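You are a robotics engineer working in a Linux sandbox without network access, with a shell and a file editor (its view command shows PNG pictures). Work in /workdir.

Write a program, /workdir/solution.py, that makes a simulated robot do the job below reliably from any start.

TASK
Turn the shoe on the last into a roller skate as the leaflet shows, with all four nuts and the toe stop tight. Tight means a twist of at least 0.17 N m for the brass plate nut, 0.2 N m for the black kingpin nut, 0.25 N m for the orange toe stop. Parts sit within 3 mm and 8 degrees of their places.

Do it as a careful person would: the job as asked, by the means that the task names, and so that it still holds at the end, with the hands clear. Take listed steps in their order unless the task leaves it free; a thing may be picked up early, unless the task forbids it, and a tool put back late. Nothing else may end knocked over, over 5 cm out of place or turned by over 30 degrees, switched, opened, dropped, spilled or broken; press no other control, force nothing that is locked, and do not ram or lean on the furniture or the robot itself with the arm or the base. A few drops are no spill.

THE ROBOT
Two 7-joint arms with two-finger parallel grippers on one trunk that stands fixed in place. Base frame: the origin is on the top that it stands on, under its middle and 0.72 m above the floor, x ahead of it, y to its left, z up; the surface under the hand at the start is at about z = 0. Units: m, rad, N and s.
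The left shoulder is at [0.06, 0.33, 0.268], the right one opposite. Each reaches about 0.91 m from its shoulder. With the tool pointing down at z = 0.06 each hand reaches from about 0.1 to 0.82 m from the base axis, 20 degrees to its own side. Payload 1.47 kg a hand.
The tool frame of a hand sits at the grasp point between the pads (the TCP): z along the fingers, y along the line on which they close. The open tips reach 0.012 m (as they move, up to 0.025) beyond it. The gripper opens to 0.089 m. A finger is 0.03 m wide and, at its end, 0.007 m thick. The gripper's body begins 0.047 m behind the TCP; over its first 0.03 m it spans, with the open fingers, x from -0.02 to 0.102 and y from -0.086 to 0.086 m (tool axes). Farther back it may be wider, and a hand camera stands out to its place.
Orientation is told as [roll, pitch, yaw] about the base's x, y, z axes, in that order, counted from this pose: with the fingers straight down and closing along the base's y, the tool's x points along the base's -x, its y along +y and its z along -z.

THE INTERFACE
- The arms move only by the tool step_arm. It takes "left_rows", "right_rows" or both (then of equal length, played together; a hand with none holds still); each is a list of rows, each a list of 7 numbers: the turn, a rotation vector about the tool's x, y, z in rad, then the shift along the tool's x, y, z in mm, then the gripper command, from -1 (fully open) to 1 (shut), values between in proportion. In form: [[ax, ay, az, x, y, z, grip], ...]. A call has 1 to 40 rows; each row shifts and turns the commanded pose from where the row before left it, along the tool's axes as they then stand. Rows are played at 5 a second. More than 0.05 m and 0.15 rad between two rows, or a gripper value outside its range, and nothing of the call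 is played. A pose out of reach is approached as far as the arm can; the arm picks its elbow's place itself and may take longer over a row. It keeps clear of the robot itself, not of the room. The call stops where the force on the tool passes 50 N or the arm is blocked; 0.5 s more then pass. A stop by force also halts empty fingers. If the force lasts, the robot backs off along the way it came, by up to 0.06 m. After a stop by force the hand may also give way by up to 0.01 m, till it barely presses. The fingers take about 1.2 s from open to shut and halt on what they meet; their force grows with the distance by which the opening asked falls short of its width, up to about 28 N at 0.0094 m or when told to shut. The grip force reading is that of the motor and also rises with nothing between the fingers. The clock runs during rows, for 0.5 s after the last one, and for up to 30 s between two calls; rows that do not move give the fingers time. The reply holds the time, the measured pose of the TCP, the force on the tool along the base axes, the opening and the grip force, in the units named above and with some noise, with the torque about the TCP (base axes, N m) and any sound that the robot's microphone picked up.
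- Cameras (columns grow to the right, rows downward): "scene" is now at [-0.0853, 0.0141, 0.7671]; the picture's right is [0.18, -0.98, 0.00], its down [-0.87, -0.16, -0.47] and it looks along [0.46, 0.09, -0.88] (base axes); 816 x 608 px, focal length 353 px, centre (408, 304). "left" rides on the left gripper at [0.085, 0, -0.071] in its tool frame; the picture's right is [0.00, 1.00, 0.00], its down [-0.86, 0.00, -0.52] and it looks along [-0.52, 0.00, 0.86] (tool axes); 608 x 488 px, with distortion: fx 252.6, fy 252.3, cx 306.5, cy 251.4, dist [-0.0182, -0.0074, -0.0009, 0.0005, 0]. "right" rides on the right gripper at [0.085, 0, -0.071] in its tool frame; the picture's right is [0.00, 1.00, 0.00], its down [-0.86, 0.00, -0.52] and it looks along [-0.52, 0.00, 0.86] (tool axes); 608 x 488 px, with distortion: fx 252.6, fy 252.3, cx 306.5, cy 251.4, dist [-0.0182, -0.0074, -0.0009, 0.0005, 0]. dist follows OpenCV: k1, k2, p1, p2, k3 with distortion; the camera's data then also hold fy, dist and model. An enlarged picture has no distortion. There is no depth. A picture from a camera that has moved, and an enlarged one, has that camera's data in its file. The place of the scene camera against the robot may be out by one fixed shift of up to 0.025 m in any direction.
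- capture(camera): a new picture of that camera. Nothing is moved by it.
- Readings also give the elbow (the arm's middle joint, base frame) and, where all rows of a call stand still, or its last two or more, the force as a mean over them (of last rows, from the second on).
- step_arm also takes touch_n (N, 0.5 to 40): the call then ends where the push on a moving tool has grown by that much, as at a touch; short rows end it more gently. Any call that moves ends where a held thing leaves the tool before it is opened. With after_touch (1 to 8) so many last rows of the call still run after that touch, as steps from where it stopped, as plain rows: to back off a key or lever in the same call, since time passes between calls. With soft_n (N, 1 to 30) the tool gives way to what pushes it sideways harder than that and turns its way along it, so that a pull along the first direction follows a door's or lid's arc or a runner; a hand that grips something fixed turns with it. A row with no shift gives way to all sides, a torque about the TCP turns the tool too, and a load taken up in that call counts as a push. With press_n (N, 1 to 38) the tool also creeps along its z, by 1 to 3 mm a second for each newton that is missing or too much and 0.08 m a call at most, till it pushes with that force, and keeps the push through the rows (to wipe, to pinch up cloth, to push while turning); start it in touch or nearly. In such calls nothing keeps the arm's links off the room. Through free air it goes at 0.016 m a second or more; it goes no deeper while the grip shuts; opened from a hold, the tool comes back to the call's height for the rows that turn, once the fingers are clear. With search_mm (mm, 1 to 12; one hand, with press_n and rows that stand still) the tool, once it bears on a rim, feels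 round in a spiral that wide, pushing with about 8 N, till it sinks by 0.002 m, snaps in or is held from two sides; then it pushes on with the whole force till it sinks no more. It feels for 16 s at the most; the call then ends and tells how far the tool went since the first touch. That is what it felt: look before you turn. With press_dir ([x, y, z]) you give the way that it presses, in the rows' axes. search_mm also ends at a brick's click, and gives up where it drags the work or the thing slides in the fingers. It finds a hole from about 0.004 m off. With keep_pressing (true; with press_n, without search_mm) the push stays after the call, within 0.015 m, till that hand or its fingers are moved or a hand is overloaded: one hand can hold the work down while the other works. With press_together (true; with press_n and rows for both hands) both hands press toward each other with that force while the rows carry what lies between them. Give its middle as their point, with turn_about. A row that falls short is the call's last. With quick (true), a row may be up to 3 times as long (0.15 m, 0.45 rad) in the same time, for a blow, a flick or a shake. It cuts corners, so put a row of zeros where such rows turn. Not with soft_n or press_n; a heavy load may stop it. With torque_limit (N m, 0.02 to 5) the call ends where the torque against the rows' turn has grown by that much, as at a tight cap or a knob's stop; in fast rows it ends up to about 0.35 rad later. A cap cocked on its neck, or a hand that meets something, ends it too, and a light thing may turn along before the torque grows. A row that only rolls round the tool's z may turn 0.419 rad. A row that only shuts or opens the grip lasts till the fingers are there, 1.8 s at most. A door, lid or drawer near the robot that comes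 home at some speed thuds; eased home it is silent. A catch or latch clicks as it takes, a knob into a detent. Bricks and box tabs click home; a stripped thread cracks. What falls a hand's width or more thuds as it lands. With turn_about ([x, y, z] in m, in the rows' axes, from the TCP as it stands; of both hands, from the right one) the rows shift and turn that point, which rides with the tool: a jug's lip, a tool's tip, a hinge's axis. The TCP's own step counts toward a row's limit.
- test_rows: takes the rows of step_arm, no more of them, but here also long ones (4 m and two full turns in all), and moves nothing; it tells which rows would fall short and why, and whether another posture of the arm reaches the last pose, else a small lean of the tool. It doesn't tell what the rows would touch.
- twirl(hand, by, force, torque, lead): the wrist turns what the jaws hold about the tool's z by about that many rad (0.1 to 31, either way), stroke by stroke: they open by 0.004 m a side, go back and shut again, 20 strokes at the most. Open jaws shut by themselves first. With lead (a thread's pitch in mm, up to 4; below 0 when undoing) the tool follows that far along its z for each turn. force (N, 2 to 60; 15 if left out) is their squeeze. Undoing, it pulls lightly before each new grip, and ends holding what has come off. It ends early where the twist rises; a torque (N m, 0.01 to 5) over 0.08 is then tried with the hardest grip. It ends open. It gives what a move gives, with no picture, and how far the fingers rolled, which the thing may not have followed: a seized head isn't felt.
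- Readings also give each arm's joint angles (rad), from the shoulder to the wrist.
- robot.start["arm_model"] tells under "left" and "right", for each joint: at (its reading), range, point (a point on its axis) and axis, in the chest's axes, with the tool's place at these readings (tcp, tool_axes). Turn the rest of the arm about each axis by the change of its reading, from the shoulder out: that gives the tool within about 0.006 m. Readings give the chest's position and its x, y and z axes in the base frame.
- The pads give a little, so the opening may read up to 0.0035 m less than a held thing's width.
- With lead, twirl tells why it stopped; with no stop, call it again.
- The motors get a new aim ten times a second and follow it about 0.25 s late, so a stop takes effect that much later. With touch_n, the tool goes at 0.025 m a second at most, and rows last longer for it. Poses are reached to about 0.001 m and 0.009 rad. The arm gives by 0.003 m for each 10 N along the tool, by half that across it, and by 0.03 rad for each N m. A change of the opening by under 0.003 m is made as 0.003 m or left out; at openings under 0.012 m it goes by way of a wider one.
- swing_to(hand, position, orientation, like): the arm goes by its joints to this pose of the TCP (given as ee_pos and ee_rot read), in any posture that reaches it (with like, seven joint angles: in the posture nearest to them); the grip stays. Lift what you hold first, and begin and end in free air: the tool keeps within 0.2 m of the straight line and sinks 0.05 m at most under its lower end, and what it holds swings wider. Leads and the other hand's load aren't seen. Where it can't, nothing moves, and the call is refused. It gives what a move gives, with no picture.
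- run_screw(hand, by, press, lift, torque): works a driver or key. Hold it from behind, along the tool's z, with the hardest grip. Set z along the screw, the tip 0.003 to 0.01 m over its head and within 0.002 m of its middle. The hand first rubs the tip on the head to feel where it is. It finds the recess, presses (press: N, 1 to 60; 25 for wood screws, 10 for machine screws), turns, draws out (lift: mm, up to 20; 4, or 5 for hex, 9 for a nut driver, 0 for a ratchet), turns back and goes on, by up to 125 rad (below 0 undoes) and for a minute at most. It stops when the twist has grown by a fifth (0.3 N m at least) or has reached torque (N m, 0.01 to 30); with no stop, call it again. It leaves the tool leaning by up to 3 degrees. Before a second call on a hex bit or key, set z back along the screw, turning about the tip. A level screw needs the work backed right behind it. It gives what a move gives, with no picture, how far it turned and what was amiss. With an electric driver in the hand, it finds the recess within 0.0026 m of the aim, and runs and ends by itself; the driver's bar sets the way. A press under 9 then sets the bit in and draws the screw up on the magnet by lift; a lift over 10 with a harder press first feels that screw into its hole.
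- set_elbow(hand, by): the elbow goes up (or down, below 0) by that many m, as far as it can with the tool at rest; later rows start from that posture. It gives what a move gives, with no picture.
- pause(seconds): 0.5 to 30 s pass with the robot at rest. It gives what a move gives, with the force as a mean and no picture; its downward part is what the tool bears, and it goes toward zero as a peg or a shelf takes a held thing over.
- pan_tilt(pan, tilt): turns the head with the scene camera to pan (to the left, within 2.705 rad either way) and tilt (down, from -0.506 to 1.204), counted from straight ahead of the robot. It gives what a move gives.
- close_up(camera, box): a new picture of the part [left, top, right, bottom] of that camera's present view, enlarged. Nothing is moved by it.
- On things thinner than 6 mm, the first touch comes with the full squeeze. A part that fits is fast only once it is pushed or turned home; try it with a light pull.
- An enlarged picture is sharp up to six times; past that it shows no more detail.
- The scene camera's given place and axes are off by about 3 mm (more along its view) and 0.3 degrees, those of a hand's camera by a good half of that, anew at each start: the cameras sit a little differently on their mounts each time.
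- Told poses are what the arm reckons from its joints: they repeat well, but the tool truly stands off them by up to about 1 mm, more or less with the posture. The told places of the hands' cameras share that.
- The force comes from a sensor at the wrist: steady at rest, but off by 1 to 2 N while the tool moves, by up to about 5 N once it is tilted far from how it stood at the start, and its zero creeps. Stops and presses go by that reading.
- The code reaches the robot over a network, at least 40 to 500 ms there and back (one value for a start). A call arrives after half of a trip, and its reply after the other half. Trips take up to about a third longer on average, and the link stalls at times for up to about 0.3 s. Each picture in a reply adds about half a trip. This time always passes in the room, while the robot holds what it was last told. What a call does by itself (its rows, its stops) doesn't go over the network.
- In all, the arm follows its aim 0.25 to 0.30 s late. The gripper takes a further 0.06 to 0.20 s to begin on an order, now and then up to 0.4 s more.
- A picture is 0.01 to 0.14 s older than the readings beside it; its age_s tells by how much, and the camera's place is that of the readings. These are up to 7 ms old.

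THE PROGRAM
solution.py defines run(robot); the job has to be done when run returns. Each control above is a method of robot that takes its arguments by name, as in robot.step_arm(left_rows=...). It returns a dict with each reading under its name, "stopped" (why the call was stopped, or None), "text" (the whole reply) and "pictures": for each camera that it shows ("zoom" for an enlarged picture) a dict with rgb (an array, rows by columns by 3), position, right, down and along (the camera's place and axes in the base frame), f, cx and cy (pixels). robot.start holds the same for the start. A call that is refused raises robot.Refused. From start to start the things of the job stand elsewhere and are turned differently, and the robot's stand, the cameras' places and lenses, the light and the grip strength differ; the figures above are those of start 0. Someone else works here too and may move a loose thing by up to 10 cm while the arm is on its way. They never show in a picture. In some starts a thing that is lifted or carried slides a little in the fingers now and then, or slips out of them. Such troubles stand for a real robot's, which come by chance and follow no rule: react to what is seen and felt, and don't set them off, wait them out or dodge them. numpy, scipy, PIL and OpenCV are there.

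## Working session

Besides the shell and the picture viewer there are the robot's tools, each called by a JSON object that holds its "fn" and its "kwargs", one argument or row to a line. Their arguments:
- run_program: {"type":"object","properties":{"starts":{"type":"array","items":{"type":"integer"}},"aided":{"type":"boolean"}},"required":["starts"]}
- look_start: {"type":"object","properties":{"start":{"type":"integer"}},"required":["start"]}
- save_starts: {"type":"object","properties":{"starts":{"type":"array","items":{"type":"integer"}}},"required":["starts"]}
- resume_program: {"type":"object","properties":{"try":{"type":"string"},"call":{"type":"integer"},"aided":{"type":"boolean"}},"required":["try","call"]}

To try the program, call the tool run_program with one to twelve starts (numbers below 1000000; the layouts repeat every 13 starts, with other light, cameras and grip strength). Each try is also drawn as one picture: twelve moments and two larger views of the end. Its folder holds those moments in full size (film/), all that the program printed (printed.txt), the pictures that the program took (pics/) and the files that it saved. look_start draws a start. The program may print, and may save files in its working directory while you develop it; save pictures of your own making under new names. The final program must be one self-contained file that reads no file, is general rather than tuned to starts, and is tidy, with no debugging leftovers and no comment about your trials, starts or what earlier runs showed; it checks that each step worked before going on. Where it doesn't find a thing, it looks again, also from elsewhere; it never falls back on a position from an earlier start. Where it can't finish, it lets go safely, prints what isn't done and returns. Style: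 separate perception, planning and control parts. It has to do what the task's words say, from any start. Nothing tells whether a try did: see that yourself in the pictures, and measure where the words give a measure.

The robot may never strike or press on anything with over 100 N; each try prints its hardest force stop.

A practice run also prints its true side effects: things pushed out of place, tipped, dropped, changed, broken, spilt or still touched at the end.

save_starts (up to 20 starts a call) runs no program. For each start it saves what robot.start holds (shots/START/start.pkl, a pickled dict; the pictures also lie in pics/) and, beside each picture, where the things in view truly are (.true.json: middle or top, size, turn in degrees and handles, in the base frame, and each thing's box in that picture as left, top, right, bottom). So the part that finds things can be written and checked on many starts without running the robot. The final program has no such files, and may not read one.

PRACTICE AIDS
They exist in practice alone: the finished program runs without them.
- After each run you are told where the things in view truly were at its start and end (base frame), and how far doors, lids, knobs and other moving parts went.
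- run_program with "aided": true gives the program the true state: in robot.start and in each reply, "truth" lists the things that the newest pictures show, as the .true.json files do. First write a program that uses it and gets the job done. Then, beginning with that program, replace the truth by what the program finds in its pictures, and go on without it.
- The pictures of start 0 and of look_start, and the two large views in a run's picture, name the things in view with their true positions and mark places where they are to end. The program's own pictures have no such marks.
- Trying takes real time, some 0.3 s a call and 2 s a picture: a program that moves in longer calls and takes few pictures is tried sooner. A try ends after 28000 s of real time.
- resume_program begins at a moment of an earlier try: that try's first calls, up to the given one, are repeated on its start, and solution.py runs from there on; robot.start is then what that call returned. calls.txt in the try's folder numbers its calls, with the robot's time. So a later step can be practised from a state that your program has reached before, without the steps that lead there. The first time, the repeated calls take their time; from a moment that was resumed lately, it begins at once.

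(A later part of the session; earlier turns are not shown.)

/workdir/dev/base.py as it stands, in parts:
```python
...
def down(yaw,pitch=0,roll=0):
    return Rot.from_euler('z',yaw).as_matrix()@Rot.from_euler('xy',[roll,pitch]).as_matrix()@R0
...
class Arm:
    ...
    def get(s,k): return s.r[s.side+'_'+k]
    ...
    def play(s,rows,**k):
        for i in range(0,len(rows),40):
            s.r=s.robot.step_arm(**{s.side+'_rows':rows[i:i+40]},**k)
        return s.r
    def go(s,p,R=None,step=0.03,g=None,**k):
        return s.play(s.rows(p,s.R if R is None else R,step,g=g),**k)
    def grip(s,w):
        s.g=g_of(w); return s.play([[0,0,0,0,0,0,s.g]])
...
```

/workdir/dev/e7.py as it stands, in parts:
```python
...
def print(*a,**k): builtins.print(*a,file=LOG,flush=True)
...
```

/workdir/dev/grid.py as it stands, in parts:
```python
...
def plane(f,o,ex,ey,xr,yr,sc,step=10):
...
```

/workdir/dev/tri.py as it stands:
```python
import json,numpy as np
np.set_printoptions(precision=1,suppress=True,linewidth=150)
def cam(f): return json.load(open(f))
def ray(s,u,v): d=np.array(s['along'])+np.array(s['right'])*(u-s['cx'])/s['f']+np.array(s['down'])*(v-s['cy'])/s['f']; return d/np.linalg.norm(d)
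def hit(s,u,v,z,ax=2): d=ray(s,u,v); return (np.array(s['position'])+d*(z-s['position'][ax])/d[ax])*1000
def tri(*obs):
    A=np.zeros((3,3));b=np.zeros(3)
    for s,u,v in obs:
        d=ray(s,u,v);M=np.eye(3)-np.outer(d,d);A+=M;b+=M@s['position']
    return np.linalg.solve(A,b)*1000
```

View /workdir/dev/m1.png

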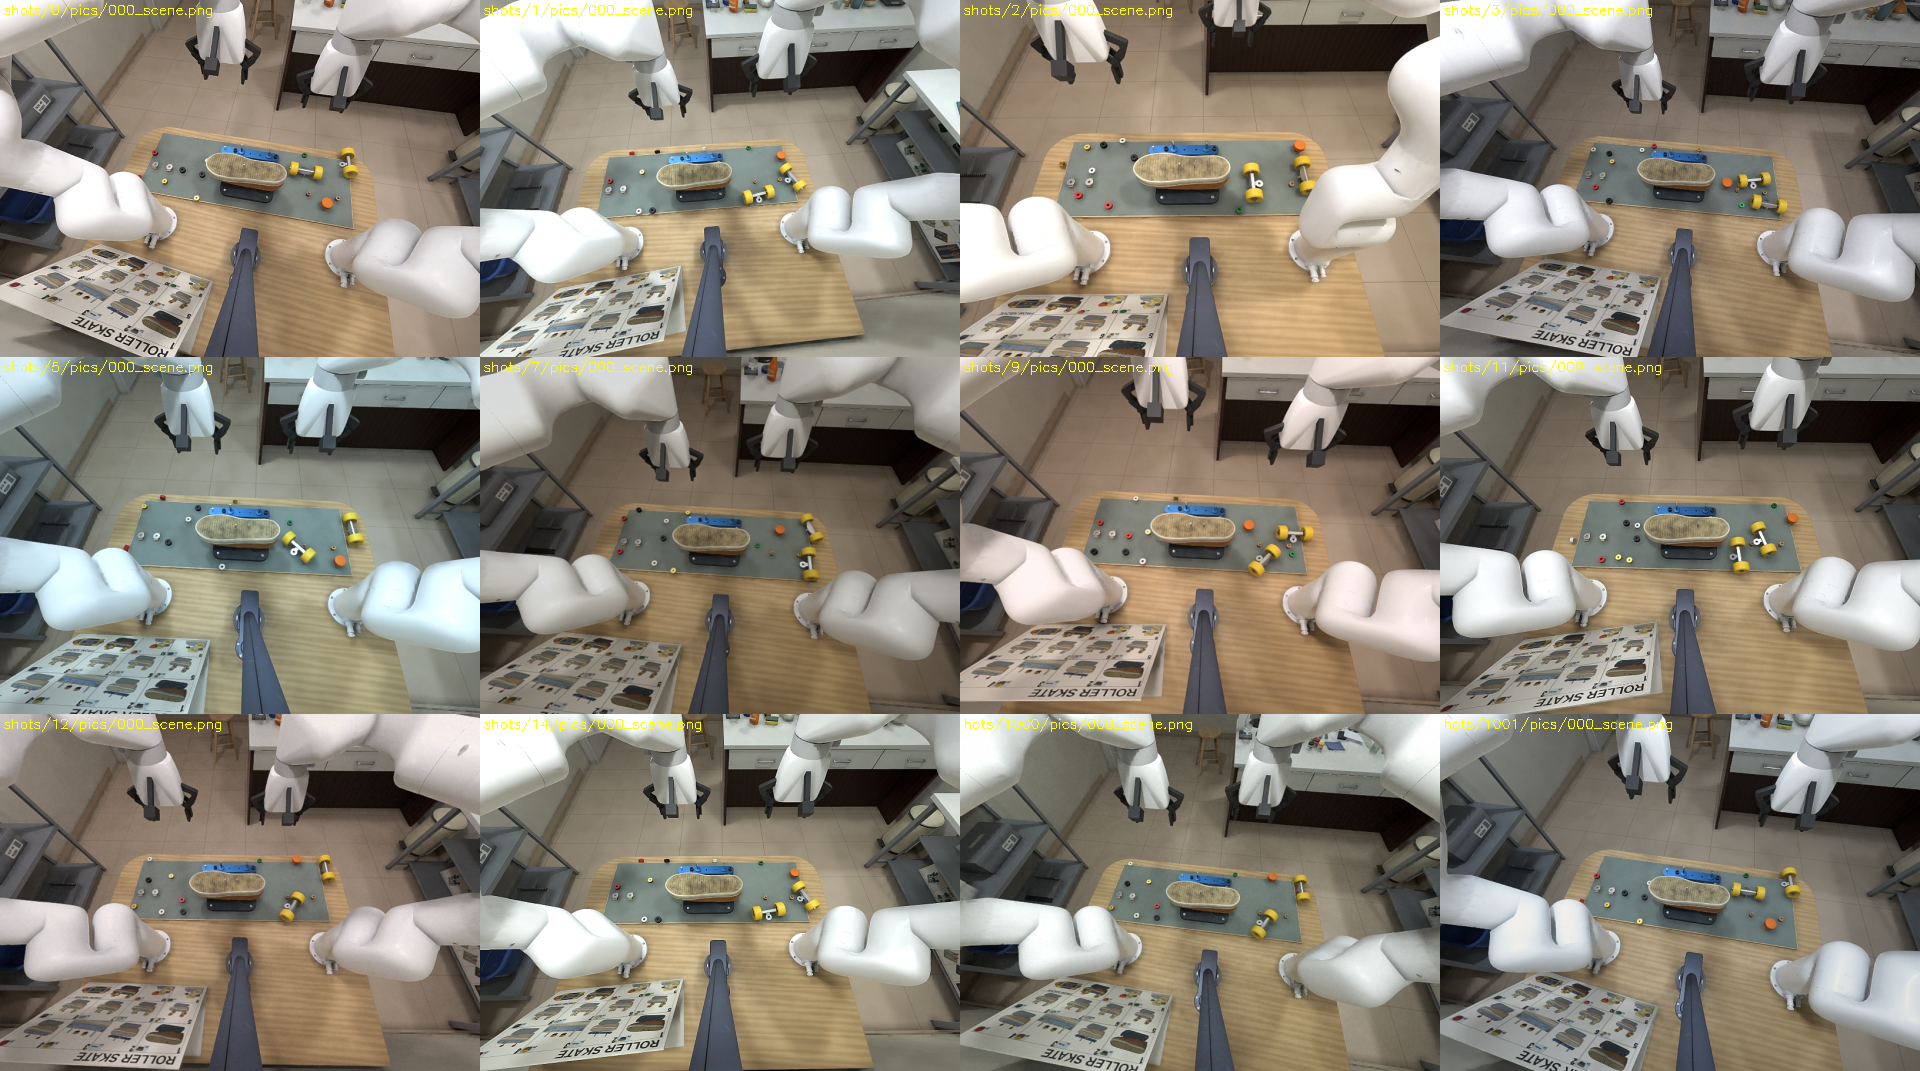

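```bash
cd /workdir; python3 - <<'E'
import sys; sys.path.insert(0,'dev')
from grid import *
from tri import *
s=cam('start0/pics/000_scene.json')
print('left shelf foot',hit(s,210,233,-0.72),'cabinet foot',hit(s,472,187,-0.72),'right',hit(s,728,305,-0.72))
s=cam('shots/14/pics/000_scene.json')
print('right shelf foot',hit(s,(890-480)*1.7,(860-714)*1.7,-0.72))
a=plane('runs/010_start1/pics/003_left',[0,0,11],[0,-1,0],[-1,0,0],(-560,-50),(-530,-100),1.7,10)
b=plane('runs/010_start1/pics/006_right',[0,0,11],[0,-1,0],[-1,0,0],(-20,490),(-530,-100),1.7,10)
import glob
print(glob.glob('runs/011_start10/pics/*left.png'))
c=plane('runs/011_start10/pics/033_left',[267,34,150.5],[0,1,0],[1,0,0],(-150,197),(-75,75),5,10)
top=np.hstack([a,b]); c=cv2.resize(c,(top.shape[1],c.shape[0]))
cv2.imwrite('dev/m1.png',np.vstack([top,c]))
E
```

```text
left shelf foot [ 916.6 1278.4 -720. ] cabinet foot [1512.1  -62.2 -720. ] right [  966.8 -1338.6  -720. ]
right shelf foot [ 1028.4 -1604.2  -720. ]
['runs/011_start10/pics/000_left.png', 'runs/011_start10/pics/036_left.png', 'runs/011_start10/pics/029_left.png', 'runs/011_start10/pics/033_left.png']
```

View /workdir/dev/m1.png

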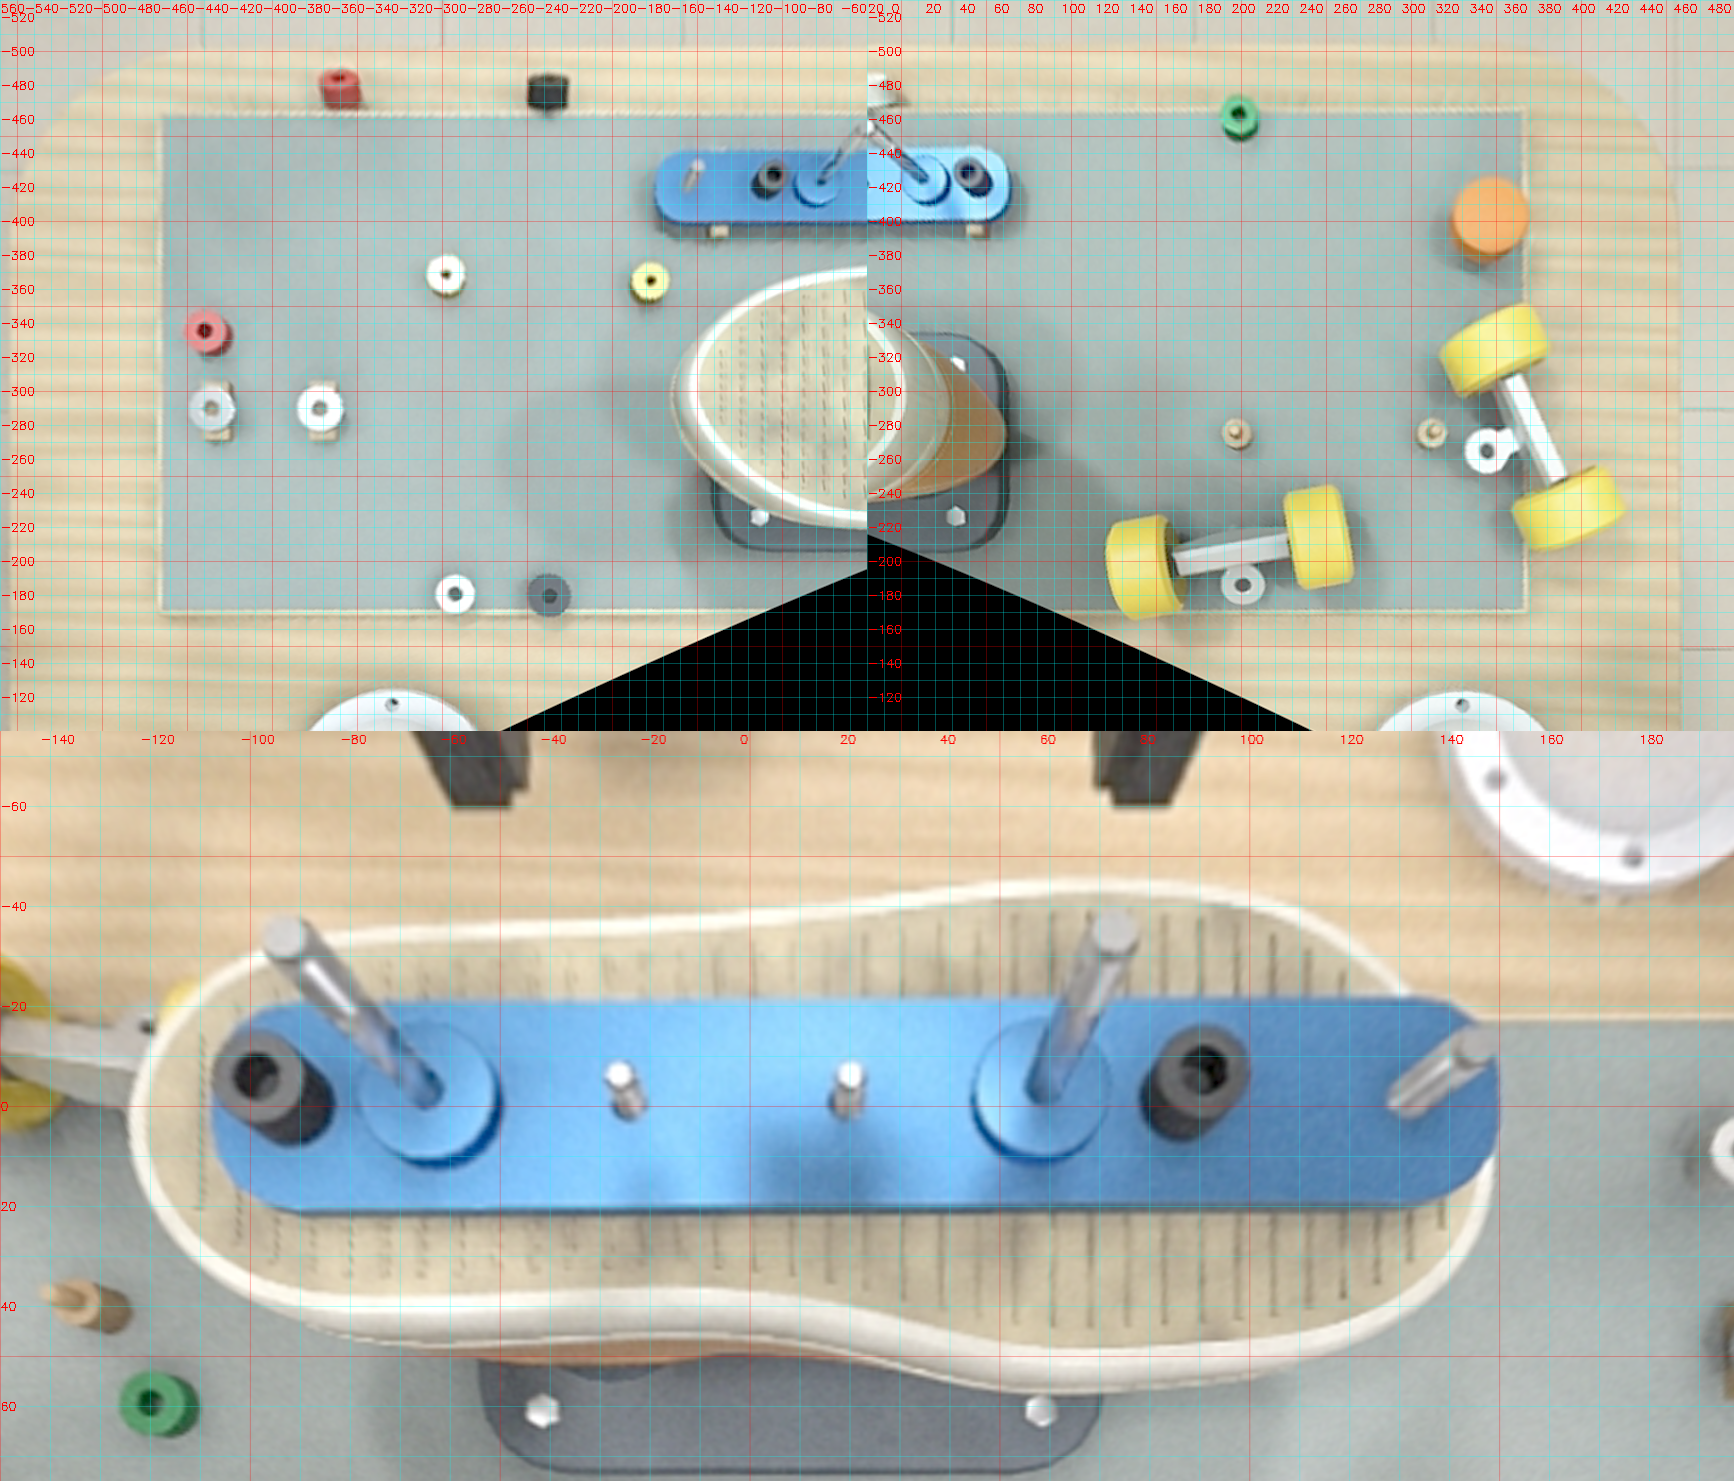

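```bash
cd /workdir
grep -E "^(fwd|more|regrip|open|down|search|shut|held)" runs/011_start10/log.txt | sed -E 's/ j \[.*, ([-0-9.]+)\]/ j7 \1/' | cut -c1-200; tail -30 runs/011_start10/calls.txt | cut -c1-150
```

```text
held t 13.9 p [0.4112, 0.045, 0.0451] r [0.0, 0.0, 1.576] F [-0.2, 0.0, 0.0] T [-0.2, 0.03, -0.04] w 0.04 22.5 j7 -0.88 None
down t 22.6 p [0.2668, 0.0477, 0.1931] r [-0.007, -0.002, 1.576] F [-0.1, -0.2, -2.2] T [0.02, -0.02, 0.01] w 0.04 23.0 j7 -0.63 stopped in row 5 (left hand): the force on the tool changed by as much 
search t 25.9 p [0.2668, 0.0488, 0.1754] r [0.003, -0.002, 1.576] F [0.1, 0.3, -1.8] T [-0.08, 0.0, 0.01] w 0.04 23.4 j7 -0.641 stopped in row 5 (left hand): it sank and bears again, or is held from t
down2 t 27.1 p [0.267, 0.0486, 0.1754] r [0.003, -0.002, 1.576] F [-0.1, -0.1, -2.1] T [0.0, -0.01, 0.0] w 0.04 23.3 j7 -0.641 stopped in row 2 (left hand): the force on the tool changed by as much as
held t 47.6 p [0.4636, 0.2383, 0.0423] r [-0.004, 0.002, 1.578] F [-0.3, 0.3, 0.3] T [-0.03, -0.02, 0.0] w 0.0207 23.0 j7 -1.354 None
down t 56.6 p [0.2676, 0.0554, 0.1944] r [-0.002, 0.0, 1.573] F [0.4, 0.0, 0.1] T [0.02, 0.06, 0.02] w 0.0207 23.6 j7 -0.653 stopped in row 5 (left hand): the force on the tool changed by as much as w
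fwd t 58.4 p [0.2676, 0.0553, 0.1941] r [0.002, 0.0, -0.382] F [3.0, 0.6, -0.1] T [-0.05, -0.05, 0.02] w 0.0207 22.9 j7 -2.501 None
shut t 63.3 p [0.2675, 0.0557, 0.1941] r [-0.004, 0.002, -1.558] F [-0.9, -0.1, -0.1] T [0.03, -0.01, 0.01] w 0.0207 22.8 j7 2.285 None
fwd t 66.7 p [0.2671, 0.0553, 0.1935] r [-0.002, 0.004, -0.169] F [-3.6, 0.5, 3.8] T [0.07, 0.05, 0.02] w 0.0207 23.5 j7 -2.306 None
shut t 72.1 p [0.2675, 0.0556, 0.1929] r [0.0, 0.002, -1.537] F [-0.4, 0.2, 0.1] T [-0.01, 0.02, -0.01] w 0.0207 22.9 j7 2.293 None
fwd t 75.6 p [0.2682, 0.0553, 0.1923] r [-0.002, -0.003, -0.154] F [0.1, -2.3, 2.0] T [-0.03, 0.0, 0.01] w 0.02 23.2 j7 -2.295 None
shut t 80.4 p [0.2678, 0.0556, 0.192] r [-0.002, 0.0, -1.537] F [-1.3, 0.0, -0.3] T [0.02, -0.06, 0.03] w 0.0205 22.9 j7 2.299 None
fwd t 83.4 p [0.2677, 0.0552, 0.1911] r [0.0, 0.002, -0.162] F [-0.9, -0.1, 3.1] T [0.01, 0.03, 0.03] w 0.0205 22.5 j7 -2.304 None
shut t 88.2 p [0.2674, 0.0554, 0.19] r [-0.004, 0.0, -1.534] F [-0.3, -0.2, -0.2] T [0.01, -0.06, 0.01] w 0.0207 22.6 j7 2.302 None
fwd t 91.1 p [0.2674, 0.0551, 0.1894] r [0.002, -0.004, -0.155] F [-0.1, 0.1, 0.2] T [0.0, -0.02, 0.0] w 0.0207 23.1 j7 -2.293 None
shut t 95.9 p [0.2675, 0.0551, 0.1891] r [-0.005, 0.002, -1.545] F [-1.1, -0.3, -0.1] T [0.02, -0.02, 0.01] w 0.0207 22.8 j7 2.299 None
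fwd t 99.4 p [0.2677, 0.0552, 0.1885] r [0.0, -0.004, -0.162] F [-0.3, -0.4, -0.2] T [0.04, -0.02, -0.02] w 0.0207 22.7 j7 -2.299 None
shut t 104.2 p [0.2675, 0.0556, 0.1879] r [-0.002, -0.002, -1.545] F [0.6, -0.4, 0.1] T [0.01, 0.04, 0.0] w 0.0207 23.0 j7 2.299 None
fwd t 107.6 p [0.2672, 0.0551, 0.1873] r [0.0, -0.002, -0.161] F [-0.1, -0.4, 0.1] T [-0.03, -0.02, 0.0] w 0.0207 22.8 j7 -2.295 None
shut t 112.8 p [0.2677, 0.0552, 0.1865] r [-0.004, 0.0, -1.546] F [-2.7, -0.4, 0.3] T [0.07, 0.04, -0.02] w 0.0205 22.8 j7 2.3 None
fwd t 115.7 p [0.2677, 0.0554, 0.1857] r [0.0, 0.002, -0.164] F [-0.3, -0.2, 0.1] T [0.02, -0.03, -0.02] w 0.02 22.3 j7 -2.302 None
shut t 120.5 p [0.2676, 0.0555, 0.1855] r [-0.003, 0.0, -1.543] F [-1.6, 0.3, 0.8] T [-0.02, -0.01, 0.0] w 0.0205 23.2 j7 2.293 None
fwd t 122.3 p [0.2681, 0.0552, 0.1853] r [-0.002, 0.002, 2.983] F [-0.4, -0.2, 0.0] T [-0.02, -0.05, 0.02] w 0.0205 23.1 j7 0.667 stopped in row 6 (left hand): the torque grew by the amount asked; the
more t 123.6 p [0.2682, 0.0552, 0.1853] r [-0.002, 0.004, 2.948] F [0.3, -0.1, -0.3] T [-0.02, -0.03, 0.13] w 0.0207 22.6 j7 0.634 None
more t 124.8 p [0.2682, 0.0552, 0.1853] r [-0.002, 0.004, 2.92] F [0.2, -0.6, -0.3] T [0.02, 0.02, 0.16] w 0.0207 22.8 j7 0.607 None
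more t 126.0 p [0.2681, 0.0552, 0.1853] r [-0.002, 0.003, 2.889] F [0.3, 0.4, 0.0] T [0.05, -0.02, 0.14] w 0.0207 22.4 j7 0.578 None
more t 127.2 p [0.2681, 0.0552, 0.1853] r [-0.002, 0.004, 2.861] F [0.3, -1.0, -0.2] T [-0.02, 0.07, 0.14] w 0.0207 22.8 j7 0.552 None
more t 128.4 p [0.2681, 0.0552, 0.1853] r [-0.004, 0.003, 2.826] F [-0.2, 0.0, 0.2] T [0.06, -0.05, 0.09] w 0.0207 22.5 j7 0.52 None
more t 129.6 p [0.2682, 0.0551, 0.1853] r [-0.003, 0.003, 2.798] F [0.2, -0.2, 0.7] T [0.09, 0.0, 0.06] w 0.0207 23.2 j7 0.492 None
more t 130.8 p [0.2682, 0.0551, 0.1852] r [-0.004, 0.004, 2.771] F [0.3, -0.5, 0.1] T [-0.07, 0.03, 0.11] w 0.0207 23.3 j7 0.468 None
more t 131.9 p [0.268, 0.0551, 0.1852] r [-0.004, 0.004, 2.742] F [-1.0, 1.0, 0.4] T [-0.04, -0.05, 0.13] w 0.0207 23.3 j7 0.44 None
more t 133.1 p [0.268, 0.0551, 0.1852] r [-0.003, 0.005, 2.635] F [0.1, -0.3, -0.4] T [-0.02, 0.01, 0.08] w 0.0207 22.7 j7 0.34 None
more t 134.3 p [0.2682, 0.0549, 0.1852] r [-0.002, 0.005, 2.536] F [0.3, -0.9, 0.1] T [-0.02, 0.0, 0.01] w 0.0205 23.0 j7 0.246 None
more t 135.5 p [0.2681, 0.0549, 0.1852] r [-0.003, 0.005, 2.434] F [-0.5, 0.2, -0.1] T [0.07, -0.06, 0.04] w 0.02 23.1 j7 0.15 None
more t 136.7 p [0.268, 0.0544, 0.1852] r [-0.007, -0.002, 2.34] F [-0.3, -0.8, 0.6] T [-0.02, 0.04, 0.25] w 0.0205 22.9 j7 0.066 None
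more t 137.9 p [0.2676, 0.0548, 0.1852] r [-0.005, 0.0, 2.243] F [-0.2, 0.0, 0.7] T [-0.01, 0.0, 0.17] w 0.0207 23.3 j7 -0.03 None
more t 139.1 p [0.2676, 0.0548, 0.1852] r [-0.005, 0.0, 2.138] F [-0.8, -0.3, 0.4] T [-0.04, -0.05, 0.07] w 0.0207 22.7 j7 -0.129 None
open t 140.3 p [0.2676, 0.0548, 0.1852] r [-0.005, 0.0, 2.138] F [-0.4, 0.0, 0.3] T [0.0, -0.05, 0.0] w 0.026 0.0 j7 -0.129 None
63 96.0 s close_up
64 99.4 s step_arm
65 102.8 s step_arm
66 104.2 s step_arm
67 107.6 s step_arm
68 111.2 s step_arm
69 112.8 s step_arm
70 115.7 s step_arm
71 119.1 s step_arm
72 120.5 s step_arm
73 120.6 s close_up
74 122.3 s step_arm
75 122.4 s close_up
76 123.6 s step_arm
77 124.8 s step_arm
78 126.0 s step_arm
79 127.2 s step_arm
80 128.4 s step_arm
81 129.6 s step_arm
82 130.8 s step_arm
83 131.9 s step_arm
84 133.1 s step_arm
85 134.3 s step_arm
86 135.5 s step_arm
87 136.7 s step_arm
88 137.9 s step_arm
89 139.1 s step_arm
90 140.3 s step_arm
91 141.4 s step_arm
92 141.5 s close_up
```

```bash
cd /workdir; grep -E "^(fwd|more|regrip|open|down|search|shut|held|up)" runs/011_start3/log.txt | sed -E 's/ j \[.*, ([-0-9.]+)\]/ j7 \1/' | cut -c1-170; tail -24 runs/011_start3/calls.txt | cut -c1-120
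```

```text
held t 15.8 p [0.412, 0.0451, 0.0448] r [0.0, 0.007, 1.576] F [0.4, -0.2, 0.0] T [-0.07, 0.03, 0.01] w 0.04 28.2 j7 -0.885 None
up t 18.4 p [0.4115, 0.0446, 0.2692] r [0.002, -0.002, 1.576] F [0.0, 0.0, -2.8] T [-0.02, 0.0, -0.01] w 0.04 28.2 j7 -0.887 None
down t 29.2 p [0.267, 0.0482, 0.1751] r [-0.008, 0.007, 1.565] F [-0.3, -0.7, -2.2] T [0.09, -0.04, 0.0] w 0.04 27.2 j7 -0.644 stopped in row 9 (left hand): the force on 
held t 58.5 p [0.4639, 0.1754, 0.041] r [-0.002, 0.0, 1.57] F [0.1, -0.2, -0.4] T [0.02, 0.02, -0.01] w 0.0241 27.7 j7 -1.218 None
up t 61.1 p [0.4641, 0.174, 0.2702] r [-0.002, 0.0, 1.572] F [-0.6, -0.5, -0.6] T [0.06, -0.1, 0.01] w 0.0241 27.8 j7 -1.197 None
down t 73.7 p [0.267, -0.0239, 0.1927] r [-0.002, -0.009, 1.571] F [0.1, -0.5, 0.1] T [0.09, 0.01, -0.01] w 0.0241 28.0 j7 -0.524 stopped in row 19 (left hand): the force
held t 94.5 p [0.3221, -0.2772, 0.0609] r [0.0, 0.0, 1.763] F [-0.6, 0.1, 1.2] T [-0.03, 0.01, 0.0] w 0.0157 27.9 j7 1.562 None
up t 96.0 p [0.32, -0.2768, 0.0996] r [0.002, 0.002, 1.763] F [0.3, 0.3, -1.8] T [-0.07, 0.04, -0.01] w 0.0151 28.3 j7 1.58 None
down t 111.1 p [0.2524, -0.0486, 0.232] r [-0.002, 0.004, -0.007] F [-0.1, 1.1, -2.4] T [-0.02, 0.04, 0.02] w 0.014 27.8 j7 -2.161 stopped in row 8 (right hand): the forc
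held t 132.9 p [0.4342, 0.2256, 0.0408] r [-0.007, -0.004, -1.578] F [-0.4, -0.3, 0.2] T [0.04, -0.06, 0.0] w 0.0221 28.1 j7 1.829 None
up t 135.7 p [0.433, 0.2243, 0.2696] r [0.004, 0.007, -1.569] F [0.3, -0.1, 0.0] T [0.0, 0.03, 0.0] w 0.0221 28.2 j7 1.847 None
down t 148.5 p [0.267, -0.0252, 0.2097] r [-0.004, -0.002, -1.571] F [-0.4, -0.4, 0.2] T [0.07, -0.07, 0.0] w 0.0221 27.8 j7 2.601 stopped in row 13 (left hand): the forc
held t 168.7 p [0.2877, 0.3687, 0.044] r [0.002, -0.003, 3.138] F [-0.4, -0.5, 0.1] T [0.03, -0.06, 0.0] w 0.026 28.0 j7 -0.164 None
up t 171.5 p [0.2863, 0.3686, 0.2703] r [0.002, -0.003, 3.138] F [-0.3, -0.4, -0.2] T [0.06, -0.05, 0.0] w 0.026 27.6 j7 -0.161 None
down t 182.0 p [0.2671, -0.0243, 0.2171] r [0.004, -0.003, -1.571] F [0.0, 0.2, 0.5] T [-0.02, -0.01, 0.0] w 0.026 27.7 j7 2.601 stopped in row 10 (left hand): the force 
held t 199.9 p [0.4018, 0.3719, 0.0416] r [-0.004, -0.002, -1.571] F [0.0, 0.0, 0.1] T [-0.02, -0.01, 0.0] w 0.0235 28.3 j7 1.447 None
up t 202.5 p [0.4008, 0.3716, 0.2701] r [-0.005, -0.002, -1.571] F [-0.1, -0.4, -0.8] T [0.05, -0.04, -0.01] w 0.0235 28.0 j7 1.442 None
down t 214.3 p [0.2669, -0.0241, 0.2327] r [0.0, 0.002, -1.572] F [-0.4, -0.4, 0.9] T [0.03, -0.05, 0.01] w 0.0235 28.4 j7 2.599 stopped in row 6 (left hand): the force o
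fwd t 219.1 p [0.2672, -0.0236, 0.2316] r [0.0, 0.001, -0.483] F [-0.1, -0.1, 0.1] T [0.04, 0.01, 0.01] w 0.0235 27.8 j7 -2.513 None
shut t 225.3 p [0.267, -0.024, 0.2311] r [0.002, -0.002, -1.66] F [0.4, -0.7, -0.1] T [0.04, -0.06, -0.02] w 0.0244 27.9 j7 2.512 None
fwd t 229.7 p [0.2672, -0.0244, 0.2303] r [0.0, -0.002, -0.488] F [0.1, -0.9, 0.0] T [0.06, -0.06, -0.01] w 0.0241 28.1 j7 -2.52 None
shut t 235.5 p [0.2671, -0.024, 0.2299] r [-0.002, 0.004, -1.652] F [-1.2, -0.3, 0.2] T [0.04, -0.01, -0.02] w 0.0244 28.1 j7 2.519 None
fwd t 241.0 p [0.2676, -0.0244, 0.229] r [0.0, -0.002, -0.485] F [-0.2, -0.1, -0.1] T [0.01, 0.01, -0.01] w 0.0241 27.8 j7 -2.522 None
shut t 246.8 p [0.2671, -0.0234, 0.2287] r [-0.002, 0.002, -1.646] F [-0.5, -0.3, 0.4] T [0.04, -0.08, 0.0] w 0.0244 27.5 j7 2.52 None
fwd t 250.4 p [0.2672, -0.0236, 0.2276] r [0.0, -0.002, -0.487] F [-0.2, 1.3, 0.4] T [0.05, 0.0, -0.01] w 0.0244 27.7 j7 -2.52 None
shut t 256.2 p [0.2678, -0.0244, 0.2269] r [0.0, 0.002, -1.648] F [0.2, -0.3, -0.4] T [0.02, 0.01, -0.01] w 0.0249 27.7 j7 2.522 None
fwd t 260.8 p [0.2673, -0.0245, 0.2259] r [0.0, 0.0, -0.483] F [-0.1, -0.7, 0.0] T [0.12, 0.01, 0.01] w 0.0249 28.0 j7 -2.519 None
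shut t 266.6 p [0.2665, -0.025, 0.2256] r [0.0, 0.003, -1.647] F [0.2, -0.4, 0.0] T [0.04, -0.03, 0.01] w 0.0249 28.0 j7 2.527 None
fwd t 271.3 p [0.2662, -0.025, 0.225] r [0.0, 0.002, -0.497] F [-0.7, -1.0, 0.1] T [0.06, -0.04, -0.02] w 0.0249 27.4 j7 -2.529 None
shut t 277.4 p [0.2666, -0.0236, 0.2245] r [0.0, -0.004, -1.647] F [-1.6, 0.0, 0.9] T [0.02, 0.05, 0.02] w 0.0249 27.5 j7 2.524 None
fwd t 281.4 p [0.2671, -0.024, 0.2236] r [0.0, -0.002, -0.487] F [-0.1, -0.7, -0.6] T [0.15, 0.03, 0.01] w 0.0249 27.6 j7 -2.517 None
shut t 287.6 p [0.2676, -0.0246, 0.223] r [-0.002, 0.002, -1.651] F [0.2, -0.7, 0.0] T [0.07, -0.07, 0.0] w 0.0244 27.4 j7 2.51 None
fwd t 289.8 p [0.2681, -0.0242, 0.2227] r [-0.002, 0.003, 2.804] F [1.9, 0.1, 0.0] T [0.04, -0.17, -0.12] w 0.0235 28.3 j7 0.712 stopped in row 6 (left hand): the torque 
more t 292.0 p [0.267, -0.0245, 0.2229] r [0.001, 0.0, 2.784] F [-0.9, -0.9, 0.7] T [0.06, 0.02, 0.07] w 0.0235 27.5 j7 0.691 None
more t 293.7 p [0.2668, -0.0243, 0.2229] r [0.0, 0.0, 2.751] F [-1.7, -0.5, 0.5] T [0.09, 0.04, 0.1] w 0.0235 27.9 j7 0.658 None
more t 295.3 p [0.2667, -0.0243, 0.2229] r [0.0, 0.0, 2.726] F [-1.0, -0.5, -0.2] T [0.06, 0.01, 0.19] w 0.0241 27.9 j7 0.634 None
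more t 296.8 p [0.2666, -0.0244, 0.2229] r [0.002, -0.002, 2.691] F [-1.6, -0.4, -0.1] T [0.01, -0.04, 0.15] w 0.0241 28.0 j7 0.597 None
more t 298.5 p [0.2668, -0.0244, 0.2229] r [0.002, -0.003, 2.667] F [-2.7, -0.6, 0.7] T [0.02, 0.03, 0.12] w 0.0241 28.3 j7 0.571 None
more t 300.1 p [0.2663, -0.0243, 0.2228] r [0.002, -0.004, 2.632] F [-3.4, -0.7, 0.4] T [0.05, 0.0, 0.17] w 0.0241 28.5 j7 0.538 None
more t 301.8 p [0.2663, -0.0243, 0.2228] r [0.0, -0.002, 2.606] F [-2.6, -0.3, 0.8] T [0.02, 0.12, 0.24] w 0.0241 27.5 j7 0.515 None
more t 303.5 p [0.2666, -0.0243, 0.2229] r [0.002, -0.002, 2.578] F [-2.2, -0.7, 0.0] T [-0.04, 0.08, 0.22] w 0.0241 28.5 j7 0.485 None
more t 305.1 p [0.2667, -0.0246, 0.2229] r [0.003, 0.0, 2.473] F [-2.9, -1.4, 0.4] T [0.06, 0.05, 0.18] w 0.0244 28.2 j7 0.379 None
more t 306.7 p [0.2666, -0.0252, 0.2231] r [0.0, 0.0, 2.372] F [-2.0, -2.9, 0.0] T [-0.04, 0.08, 0.18] w 0.0249 28.2 j7 0.284 None
more t 308.3 p [0.2668, -0.0252, 0.2231] r [0.004, 0.003, 2.273] F [-1.7, -2.8, -0.1] T [0.02, 0.04, 0.14] w 0.0249 28.0 j7 0.183 None
more t 309.9 p [0.2667, -0.0251, 0.2231] r [0.003, 0.0, 2.171] F [-1.8, -3.3, 0.2] T [0.0, 0.06, 0.11] w 0.0249 27.7 j7 0.082 None
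more t 311.4 p [0.2673, -0.0246, 0.2229] r [0.0, 0.0, 2.07] F [-0.3, -3.4, -0.2] T [0.05, 0.04, 0.0] w 0.0244 27.8 j7 -0.016 None
more t 313.1 p [0.2671, -0.0244, 0.2229] r [0.0, -0.002, 1.976] F [-0.9, -0.6, 0.1] T [0.05, 0.0, 0.08] w 0.0241 28.5 j7 -0.11 None
open t 315.0 p [0.2671, -0.0244, 0.2228] r [0.0, -0.002, 1.967] F [-0.1, -1.0, -0.1] T [0.14, -0.01, -0.01] w 0.03 0.1 j7 -0.119 None
142 275.6 s step_arm
143 277.4 s step_arm
144 281.4 s step_arm
145 285.5 s step_arm
146 287.6 s step_arm
147 289.8 s step_arm
148 290.2 s close_up
149 292.0 s step_arm
150 293.7 s step_arm
151 295.3 s step_arm
152 296.8 s step_arm
153 298.5 s step_arm
154 300.1 s step_arm
155 301.8 s step_arm
156 303.5 s step_arm
157 305.1 s step_arm
158 306.7 s step_arm
159 308.3 s step_arm
160 309.9 s step_arm
161 311.4 s step_arm
162 313.1 s step_arm
163 315.0 s step_arm
164 316.6 s step_arm
165 317.0 s close_up
```

```bash
cd /workdir; cat > dev/e8.py <<'E'
rad=np.radians
LOG=open('log.txt','w')
import builtins
def print(*a,**k): builtins.print(*a,file=LOG,flush=True)
def extra(a): print('   >>',[l[:400] for l in a.r['text'].split('\n') if not l.startswith(('left_','right_','t:','chest','head','left joints','right joints'))])
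def brief(a,tag): print(tag,a.r['t'],'z',a.get('ee_pos'),'yaw',a.get('ee_rot')[2],'F',a.get('ft_force'),'Tz',a.get('wrist_torque')[2],'w',a.get('grip_width'),a.r['stopped'])
def run(robot):
    a=Arm(robot,'left'); a.g=1
    r=robot.close_up(camera='left',box=[250,220,350,300])
    print([t for t in r.get('truth',[]) if 'brass' in t['name']])
    xy=np.array([0.2675,0.0553])
    a.grip(0.025); a.go([*xy,0.192]); a.go([*xy,0.192],down(rad(120))); a.go([*xy,0.1835],down(rad(120)),step=0.004,touch_n=4); brief(a,'deep'); a.grip(0); brief(a,'shut')
    for i in range(22):
        a.play([[0,0,0.05,0,0,0,1]]+[[0,0,0,0,0,0,1]]); brief(a,'more')
    a.grip(0.025); a.go([*xy,0.1835],down(rad(120))); a.grip(0); brief(a,'regrip')
    for lim in (0.2,0.25,0.3):
        a.play([[0,0,0.04,0,0,0,1]]*25,torque_limit=lim); brief(a,f'lim{lim}'); extra(a)
        a.r=robot.pause(seconds=0.5); brief(a,'pause')
        a.grip(0.025); a.go([*xy,0.1835],down(rad(120))); a.grip(0); brief(a,'regrip')
    a.r=robot.twirl(hand='left',by=0.6,force=60,torque=0.25,lead=1.0); brief(a,'twirl'); extra(a)
    a.grip(0.025); a.go([*xy,0.1835],down(rad(80))); a.grip(0); brief(a,'regrip')
    for i in range(16):
        a.play([[0,0,-0.04,0,0,0,1]]+[[0,0,0,0,0,0,1]]); brief(a,'undo')
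    r=robot.close_up(camera='left',box=[250,220,350,300])
    print([t for t in r.get('truth',[]) if 'brass' in t['name']])
    a.grip(0.025); a.go([*xy,0.26])
E
cat dev/base.py dev/kin.py dev/e8.py > solution.py
```

```text
(no output)
```

{"fn": "resume_program", "kwargs": {
  "try": "011_start10",
  "call": 74,
  "aided": true
}}

```text
start 10: the program ran to its end; ended at 210 s after 69 calls; force stops 0; side effects: none; picture: runs/012_start10/film.png
truly, at the start (base frame, m): blue skate plate middle [0.412, 0.053, 0.049], turned 90.0 degrees; red truck cushion middle [0.44, 0.305, 0.017], turned 88.0 degrees; skate truck middle [0.193, -0.179, 0.035], turned -9.0 degrees; white truck cushion middle [0.221, 0.358, 0.017], turned 144.0 degrees; cushion retainer middle [0.287, 0.369, 0.021], turned 90.0 degrees; red truck cushion middle [0.39, 0.398, 0.017], turned -78.0 degrees; skate truck middle [0.389, -0.288, 0.035], turned -93.0 degrees; white truck cushion middle [0.201, 0.432, 0.017], turned -60.0 degrees; cushion retainer middle [0.287, 0.431, 0.021], turned 90.0 degrees; green toe spacer middle [0.305, -0.179, 0.016], turned 141.0 degrees; brass plate nut middle [0.463, 0.238, 0.017], turned 2.0 degrees; black kingpin nut middle [0.404, 0.463, 0.017], turned -151.0 degrees; brass plate nut middle [0.462, 0.369, 0.017], turned 178.0 degrees; black kingpin nut middle [0.387, 0.283, 0.017], turned -166.0 degrees; orange toe stop middle [0.372, -0.122, 0.027], turned -170.0 degrees; skate shoe middle [0.267, 0.05, 0.09], turned 90.0 degrees
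truly, at the end (base frame, m): blue skate plate middle [0.266, 0.057, 0.179], turned 92.0 degrees; red truck cushion middle [0.44, 0.305, 0.017], turned 88.0 degrees; skate truck middle [0.193, -0.179, 0.035], turned -9.0 degrees; white truck cushion middle [0.221, 0.358, 0.017], turned 144.0 degrees; cushion retainer middle [0.287, 0.369, 0.021], turned 90.0 degrees; red truck cushion middle [0.39, 0.398, 0.017], turned -78.0 degrees; skate truck middle [0.389, -0.288, 0.035], turned -93.0 degrees; white truck cushion middle [0.201, 0.432, 0.017], turned -60.0 degrees; cushion retainer middle [0.287, 0.431, 0.021], turned 90.0 degrees; green toe spacer middle [0.305, -0.179, 0.016], turned 141.0 degrees; brass plate nut middle [0.267, 0.055, 0.162], turned -6.0 degrees; black kingpin nut middle [0.404, 0.463, 0.017], turned -151.0 degrees; brass plate nut middle [0.462, 0.369, 0.017], turned 178.0 degrees; black kingpin nut middle [0.387, 0.283, 0.017], turned -166.0 degrees; orange toe stop middle [0.372, -0.122, 0.027], turned -170.0 degrees; skate shoe middle [0.267, 0.05, 0.09], turned 90.0 degrees
```

```bash
cd /workdir; cat runs/012_start10/log.txt | cut -c1-700
```

```text
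[{'name': 'brass plate nut', 'centre': [0.267, 0.055, 0.162], 'size': [0.021, 0.02, 0.012], 'yaw': -4.0, 'tilt': 0, 'foot_top_z': [0.156, 0.168]}, {'name': 'brass plate nut', 'centre': [0.462, 0.369, 0.017], 'size': [0.021, 0.02, 0.012], 'yaw': 178.0, 'tilt': 0, 'foot_top_z': [0.011, 0.023]}]
deep 127.4 z [0.2671, 0.0555, 0.1835] yaw 2.094 F [0.1, 0.1, -0.2] Tz 0.01 w 0.0244 None
shut 128.6 z [0.2673, 0.0557, 0.1836] yaw 2.096 F [0.9, 0.7, 0.1] Tz 0.03 w 0.0207 None
more 129.6 z [0.2673, 0.0557, 0.1836] yaw 2.047 F [0.4, 3.5, 1.4] Tz 0.07 w 0.0207 None
more 130.6 z [0.2674, 0.0557, 0.1836] yaw 2.0 F [0.7, 1.0, 0.3] Tz 0.03 w 0.0207 None
more 131.6 z [0.2674, 0.0557, 0.1836] yaw 1.946 F [0.2, 0.3, 0.2] Tz 0.04 w 0.0205 None
more 132.5 z [0.2674, 0.0558, 0.1836] yaw 1.899 F [0.0, 0.1, 0.2] Tz 0.01 w 0.0205 None
more 133.5 z [0.2676, 0.0554, 0.1836] yaw 1.848 F [-0.1, -0.2, 0.2] Tz 0.02 w 0.02 None
more 134.5 z [0.2676, 0.0554, 0.1836] yaw 1.801 F [0.2, 0.3, 0.2] Tz 0.17 w 0.02 None
more 135.5 z [0.2676, 0.0554, 0.1836] yaw 1.756 F [0.1, -0.5, 0.0] Tz 0.24 w 0.0205 None
more 136.5 z [0.2676, 0.0555, 0.1836] yaw 1.707 F [0.4, -1.2, 0.1] Tz 0.16 w 0.0205 None
more 137.5 z [0.2675, 0.0558, 0.1836] yaw 1.654 F [0.3, -0.6, 0.0] Tz 0.16 w 0.0207 None
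more 138.5 z [0.2675, 0.0558, 0.1836] yaw 1.604 F [-0.5, 0.3, 0.4] Tz 0.13 w 0.0207 None
more 139.5 z [0.2675, 0.0558, 0.1836] yaw 1.553 F [0.1, -0.1, 0.1] Tz 0.12 w 0.0207 None
more 140.4 z [0.2675, 0.0559, 0.1835] yaw 1.501 F [-0.2, -0.2, -0.1] Tz 0.15 w 0.0207 None
more 141.4 z [0.2676, 0.0559, 0.1835] yaw 1.454 F [-0.2, -0.2, 0.1] Tz 0.11 w 0.0207 None
more 142.4 z [0.2676, 0.0559, 0.1835] yaw 1.401 F [-0.4, 0.6, 0.1] Tz 0.1 w 0.0207 None
more 143.4 z [0.2676, 0.0559, 0.1835] yaw 1.347 F [-0.3, 0.2, 0.5] Tz 0.04 w 0.0207 None
more 144.4 z [0.2676, 0.0559, 0.1835] yaw 1.304 F [0.1, -0.2, -0.2] Tz 0.04 w 0.0207 None
more 145.4 z [0.2677, 0.056, 0.1835] yaw 1.249 F [2.2, -0.1, 0.0] Tz 0.03 w 0.0205 None
more 146.4 z [0.2677, 0.056, 0.1835] yaw 1.201 F [-0.1, -0.2, 0.2] Tz 0.02 w 0.0205 None
more 147.4 z [0.2677, 0.0558, 0.1835] yaw 1.15 F [-0.4, 0.2, 0.5] Tz 0.07 w 0.02 None
more 148.3 z [0.2678, 0.0559, 0.1835] yaw 1.105 F [0.1, -0.2, 0.1] Tz 0.19 w 0.02 None
more 149.3 z [0.2677, 0.0557, 0.1835] yaw 1.056 F [2.7, -0.3, -0.2] Tz 0.2 w 0.0205 None
more 150.3 z [0.2677, 0.0557, 0.1835] yaw 1.002 F [0.0, 0.4, 1.1] Tz 0.16 w 0.0207 None
regrip 154.9 z [0.2672, 0.0556, 0.184] yaw 2.091 F [0.7, 0.5, 0.1] Tz -0.01 w 0.0207 None
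lim0.2 158.0 z [0.2675, 0.0555, 0.1839] yaw 1.726 F [-0.2, -0.2, -0.1] Tz -0.07 w 0.02 stopped in row 10 (left hand): the torque grew by the amount asked; the commanded pose is now the measured one
   >> ['stopped in row 10 (left hand): the torque grew by the amount asked; the commanded pose is now the measured one']
pause 159.1 z [0.2675, 0.0555, 0.1839] yaw 1.731 F [-0.2, -0.5, -0.3] Tz -0.03 w 0.02 None
regrip 163.0 z [0.2674, 0.0553, 0.1837] yaw 2.098 F [-0.7, -0.6, 0.3] Tz -0.06 w 0.0207 None
lim0.25 166.4 z [0.2676, 0.0553, 0.1836] yaw 1.715 F [-0.2, 0.1, 0.3] Tz -0.03 w 0.0205 stopped in row 11 (left hand): the torque grew by the amount asked; the commanded pose is now the measured one
   >> ['stopped in row 11 (left hand): the torque grew by the amount asked; the commanded pose is now the measured one']
pause 167.4 z [0.2676, 0.0554, 0.1836] yaw 1.717 F [-0.4, -0.3, 0.7] Tz 0.01 w 0.02 None
regrip 171.6 z [0.2675, 0.0556, 0.1832] yaw 2.095 F [-1.5, -0.7, 0.4] Tz 0.02 w 0.0207 None
lim0.3 178.3 z [0.2678, 0.0557, 0.1831] yaw 1.101 F [-0.2, 0.0, -0.3] Tz 0.14 w 0.02 None
   >> []
pause 179.4 z [0.2678, 0.0557, 0.1831] yaw 1.1 F [-0.3, 0.2, 0.0] Tz 0.07 w 0.02 None
regrip 183.8 z [0.2673, 0.0555, 0.184] yaw 2.096 F [0.5, 1.2, 0.0] Tz -0.02 w 0.0207 None
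twirl 189.3 z [0.2676, 0.0557, 0.1841] yaw 1.487 F [-0.4, -0.1, -0.1] Tz 0.0 w 0.032 None
   >> ['fingers rolled: 0.593', 'strokes: 1']
regrip 192.3 z [0.2678, 0.0557, 0.184] yaw 1.403 F [-0.4, -0.2, 0.1] Tz -0.01 w 0.0207 None
undo 193.3 z [0.2678, 0.0555, 0.184] yaw 1.436 F [-0.3, -0.4, 0.5] Tz -0.09 w 0.0207 None
undo 194.2 z [0.2678, 0.0556, 0.1839] yaw 1.476 F [-0.5, 0.6, 0.7] Tz -0.06 w 0.0207 None
undo 195.2 z [0.2678, 0.0557, 0.1839] yaw 1.517 F [-0.3, 0.4, 0.3] Tz -0.05 w 0.0207 None
undo 196.2 z [0.2677, 0.0555, 0.1839] yaw 1.558 F [0.6, -0.7, 0.0] Tz -0.04 w 0.0207 None
undo 197.2 z [0.2677, 0.0555, 0.1839] yaw 1.599 F [-0.1, -0.7, 0.3] Tz -0.03 w 0.0207 None
undo 198.2 z [0.2677, 0.0555, 0.1839] yaw 1.642 F [-0.8, 0.1, 0.4] Tz -0.02 w 0.0205 None
undo 199.2 z [0.2677, 0.0556, 0.1839] yaw 1.679 F [-1.0, -0.2, 0.2] Tz 0.01 w 0.0205 None
undo 200.2 z [0.2677, 0.0556, 0.1838] yaw 1.718 F [-0.1, -1.0, -0.5] Tz -0.04 w 0.02 None
undo 201.2 z [0.2677, 0.0554, 0.1838] yaw 1.756 F [-0.2, 0.2, 0.2] Tz -0.13 w 0.02 None
undo 202.2 z [0.2677, 0.0552, 0.1838] yaw 1.796 F [0.2, -0.6, -0.1] Tz -0.16 w 0.02 None
undo 203.1 z [0.2677, 0.0551, 0.1839] yaw 1.831 F [-0.3, 0.1, 0.3] Tz -0.14 w 0.0205 None
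undo 204.1 z [0.2677, 0.0552, 0.1839] yaw 1.876 F [0.1, 0.7, 0.5] Tz -0.16 w 0.0205 None
undo 205.1 z [0.2677, 0.0551, 0.1839] yaw 1.913 F [0.6, 0.7, 0.3] Tz -0.13 w 0.0207 None
undo 206.1 z [0.2678, 0.055, 0.1838] yaw 1.955 F [0.0, -0.2, -0.2] Tz -0.08 w 0.0207 None
undo 207.1 z [0.2678, 0.0549, 0.1838] yaw 1.995 F [-0.2, -0.3, 0.5] Tz -0.12 w 0.0207 None
undo 208.1 z [0.2678, 0.055, 0.1838] yaw 2.038 F [-0.4, -0.2, -0.2] Tz -0.13 w 0.0207 None
[{'name': 'brass plate nut', 'centre': [0.267, 0.055, 0.162], 'size': [0.021, 0.02, 0.012], 'yaw': -6.0, 'tilt': 0, 'foot_top_z': [0.156, 0.168]}, {'name': 'brass plate nut', 'centre': [0.462, 0.369, 0.017], 'size': [0.021, 0.02, 0.012], 'yaw': 178.0, 'tilt': 0, 'foot_top_z': [0.011, 0.023]}]
```

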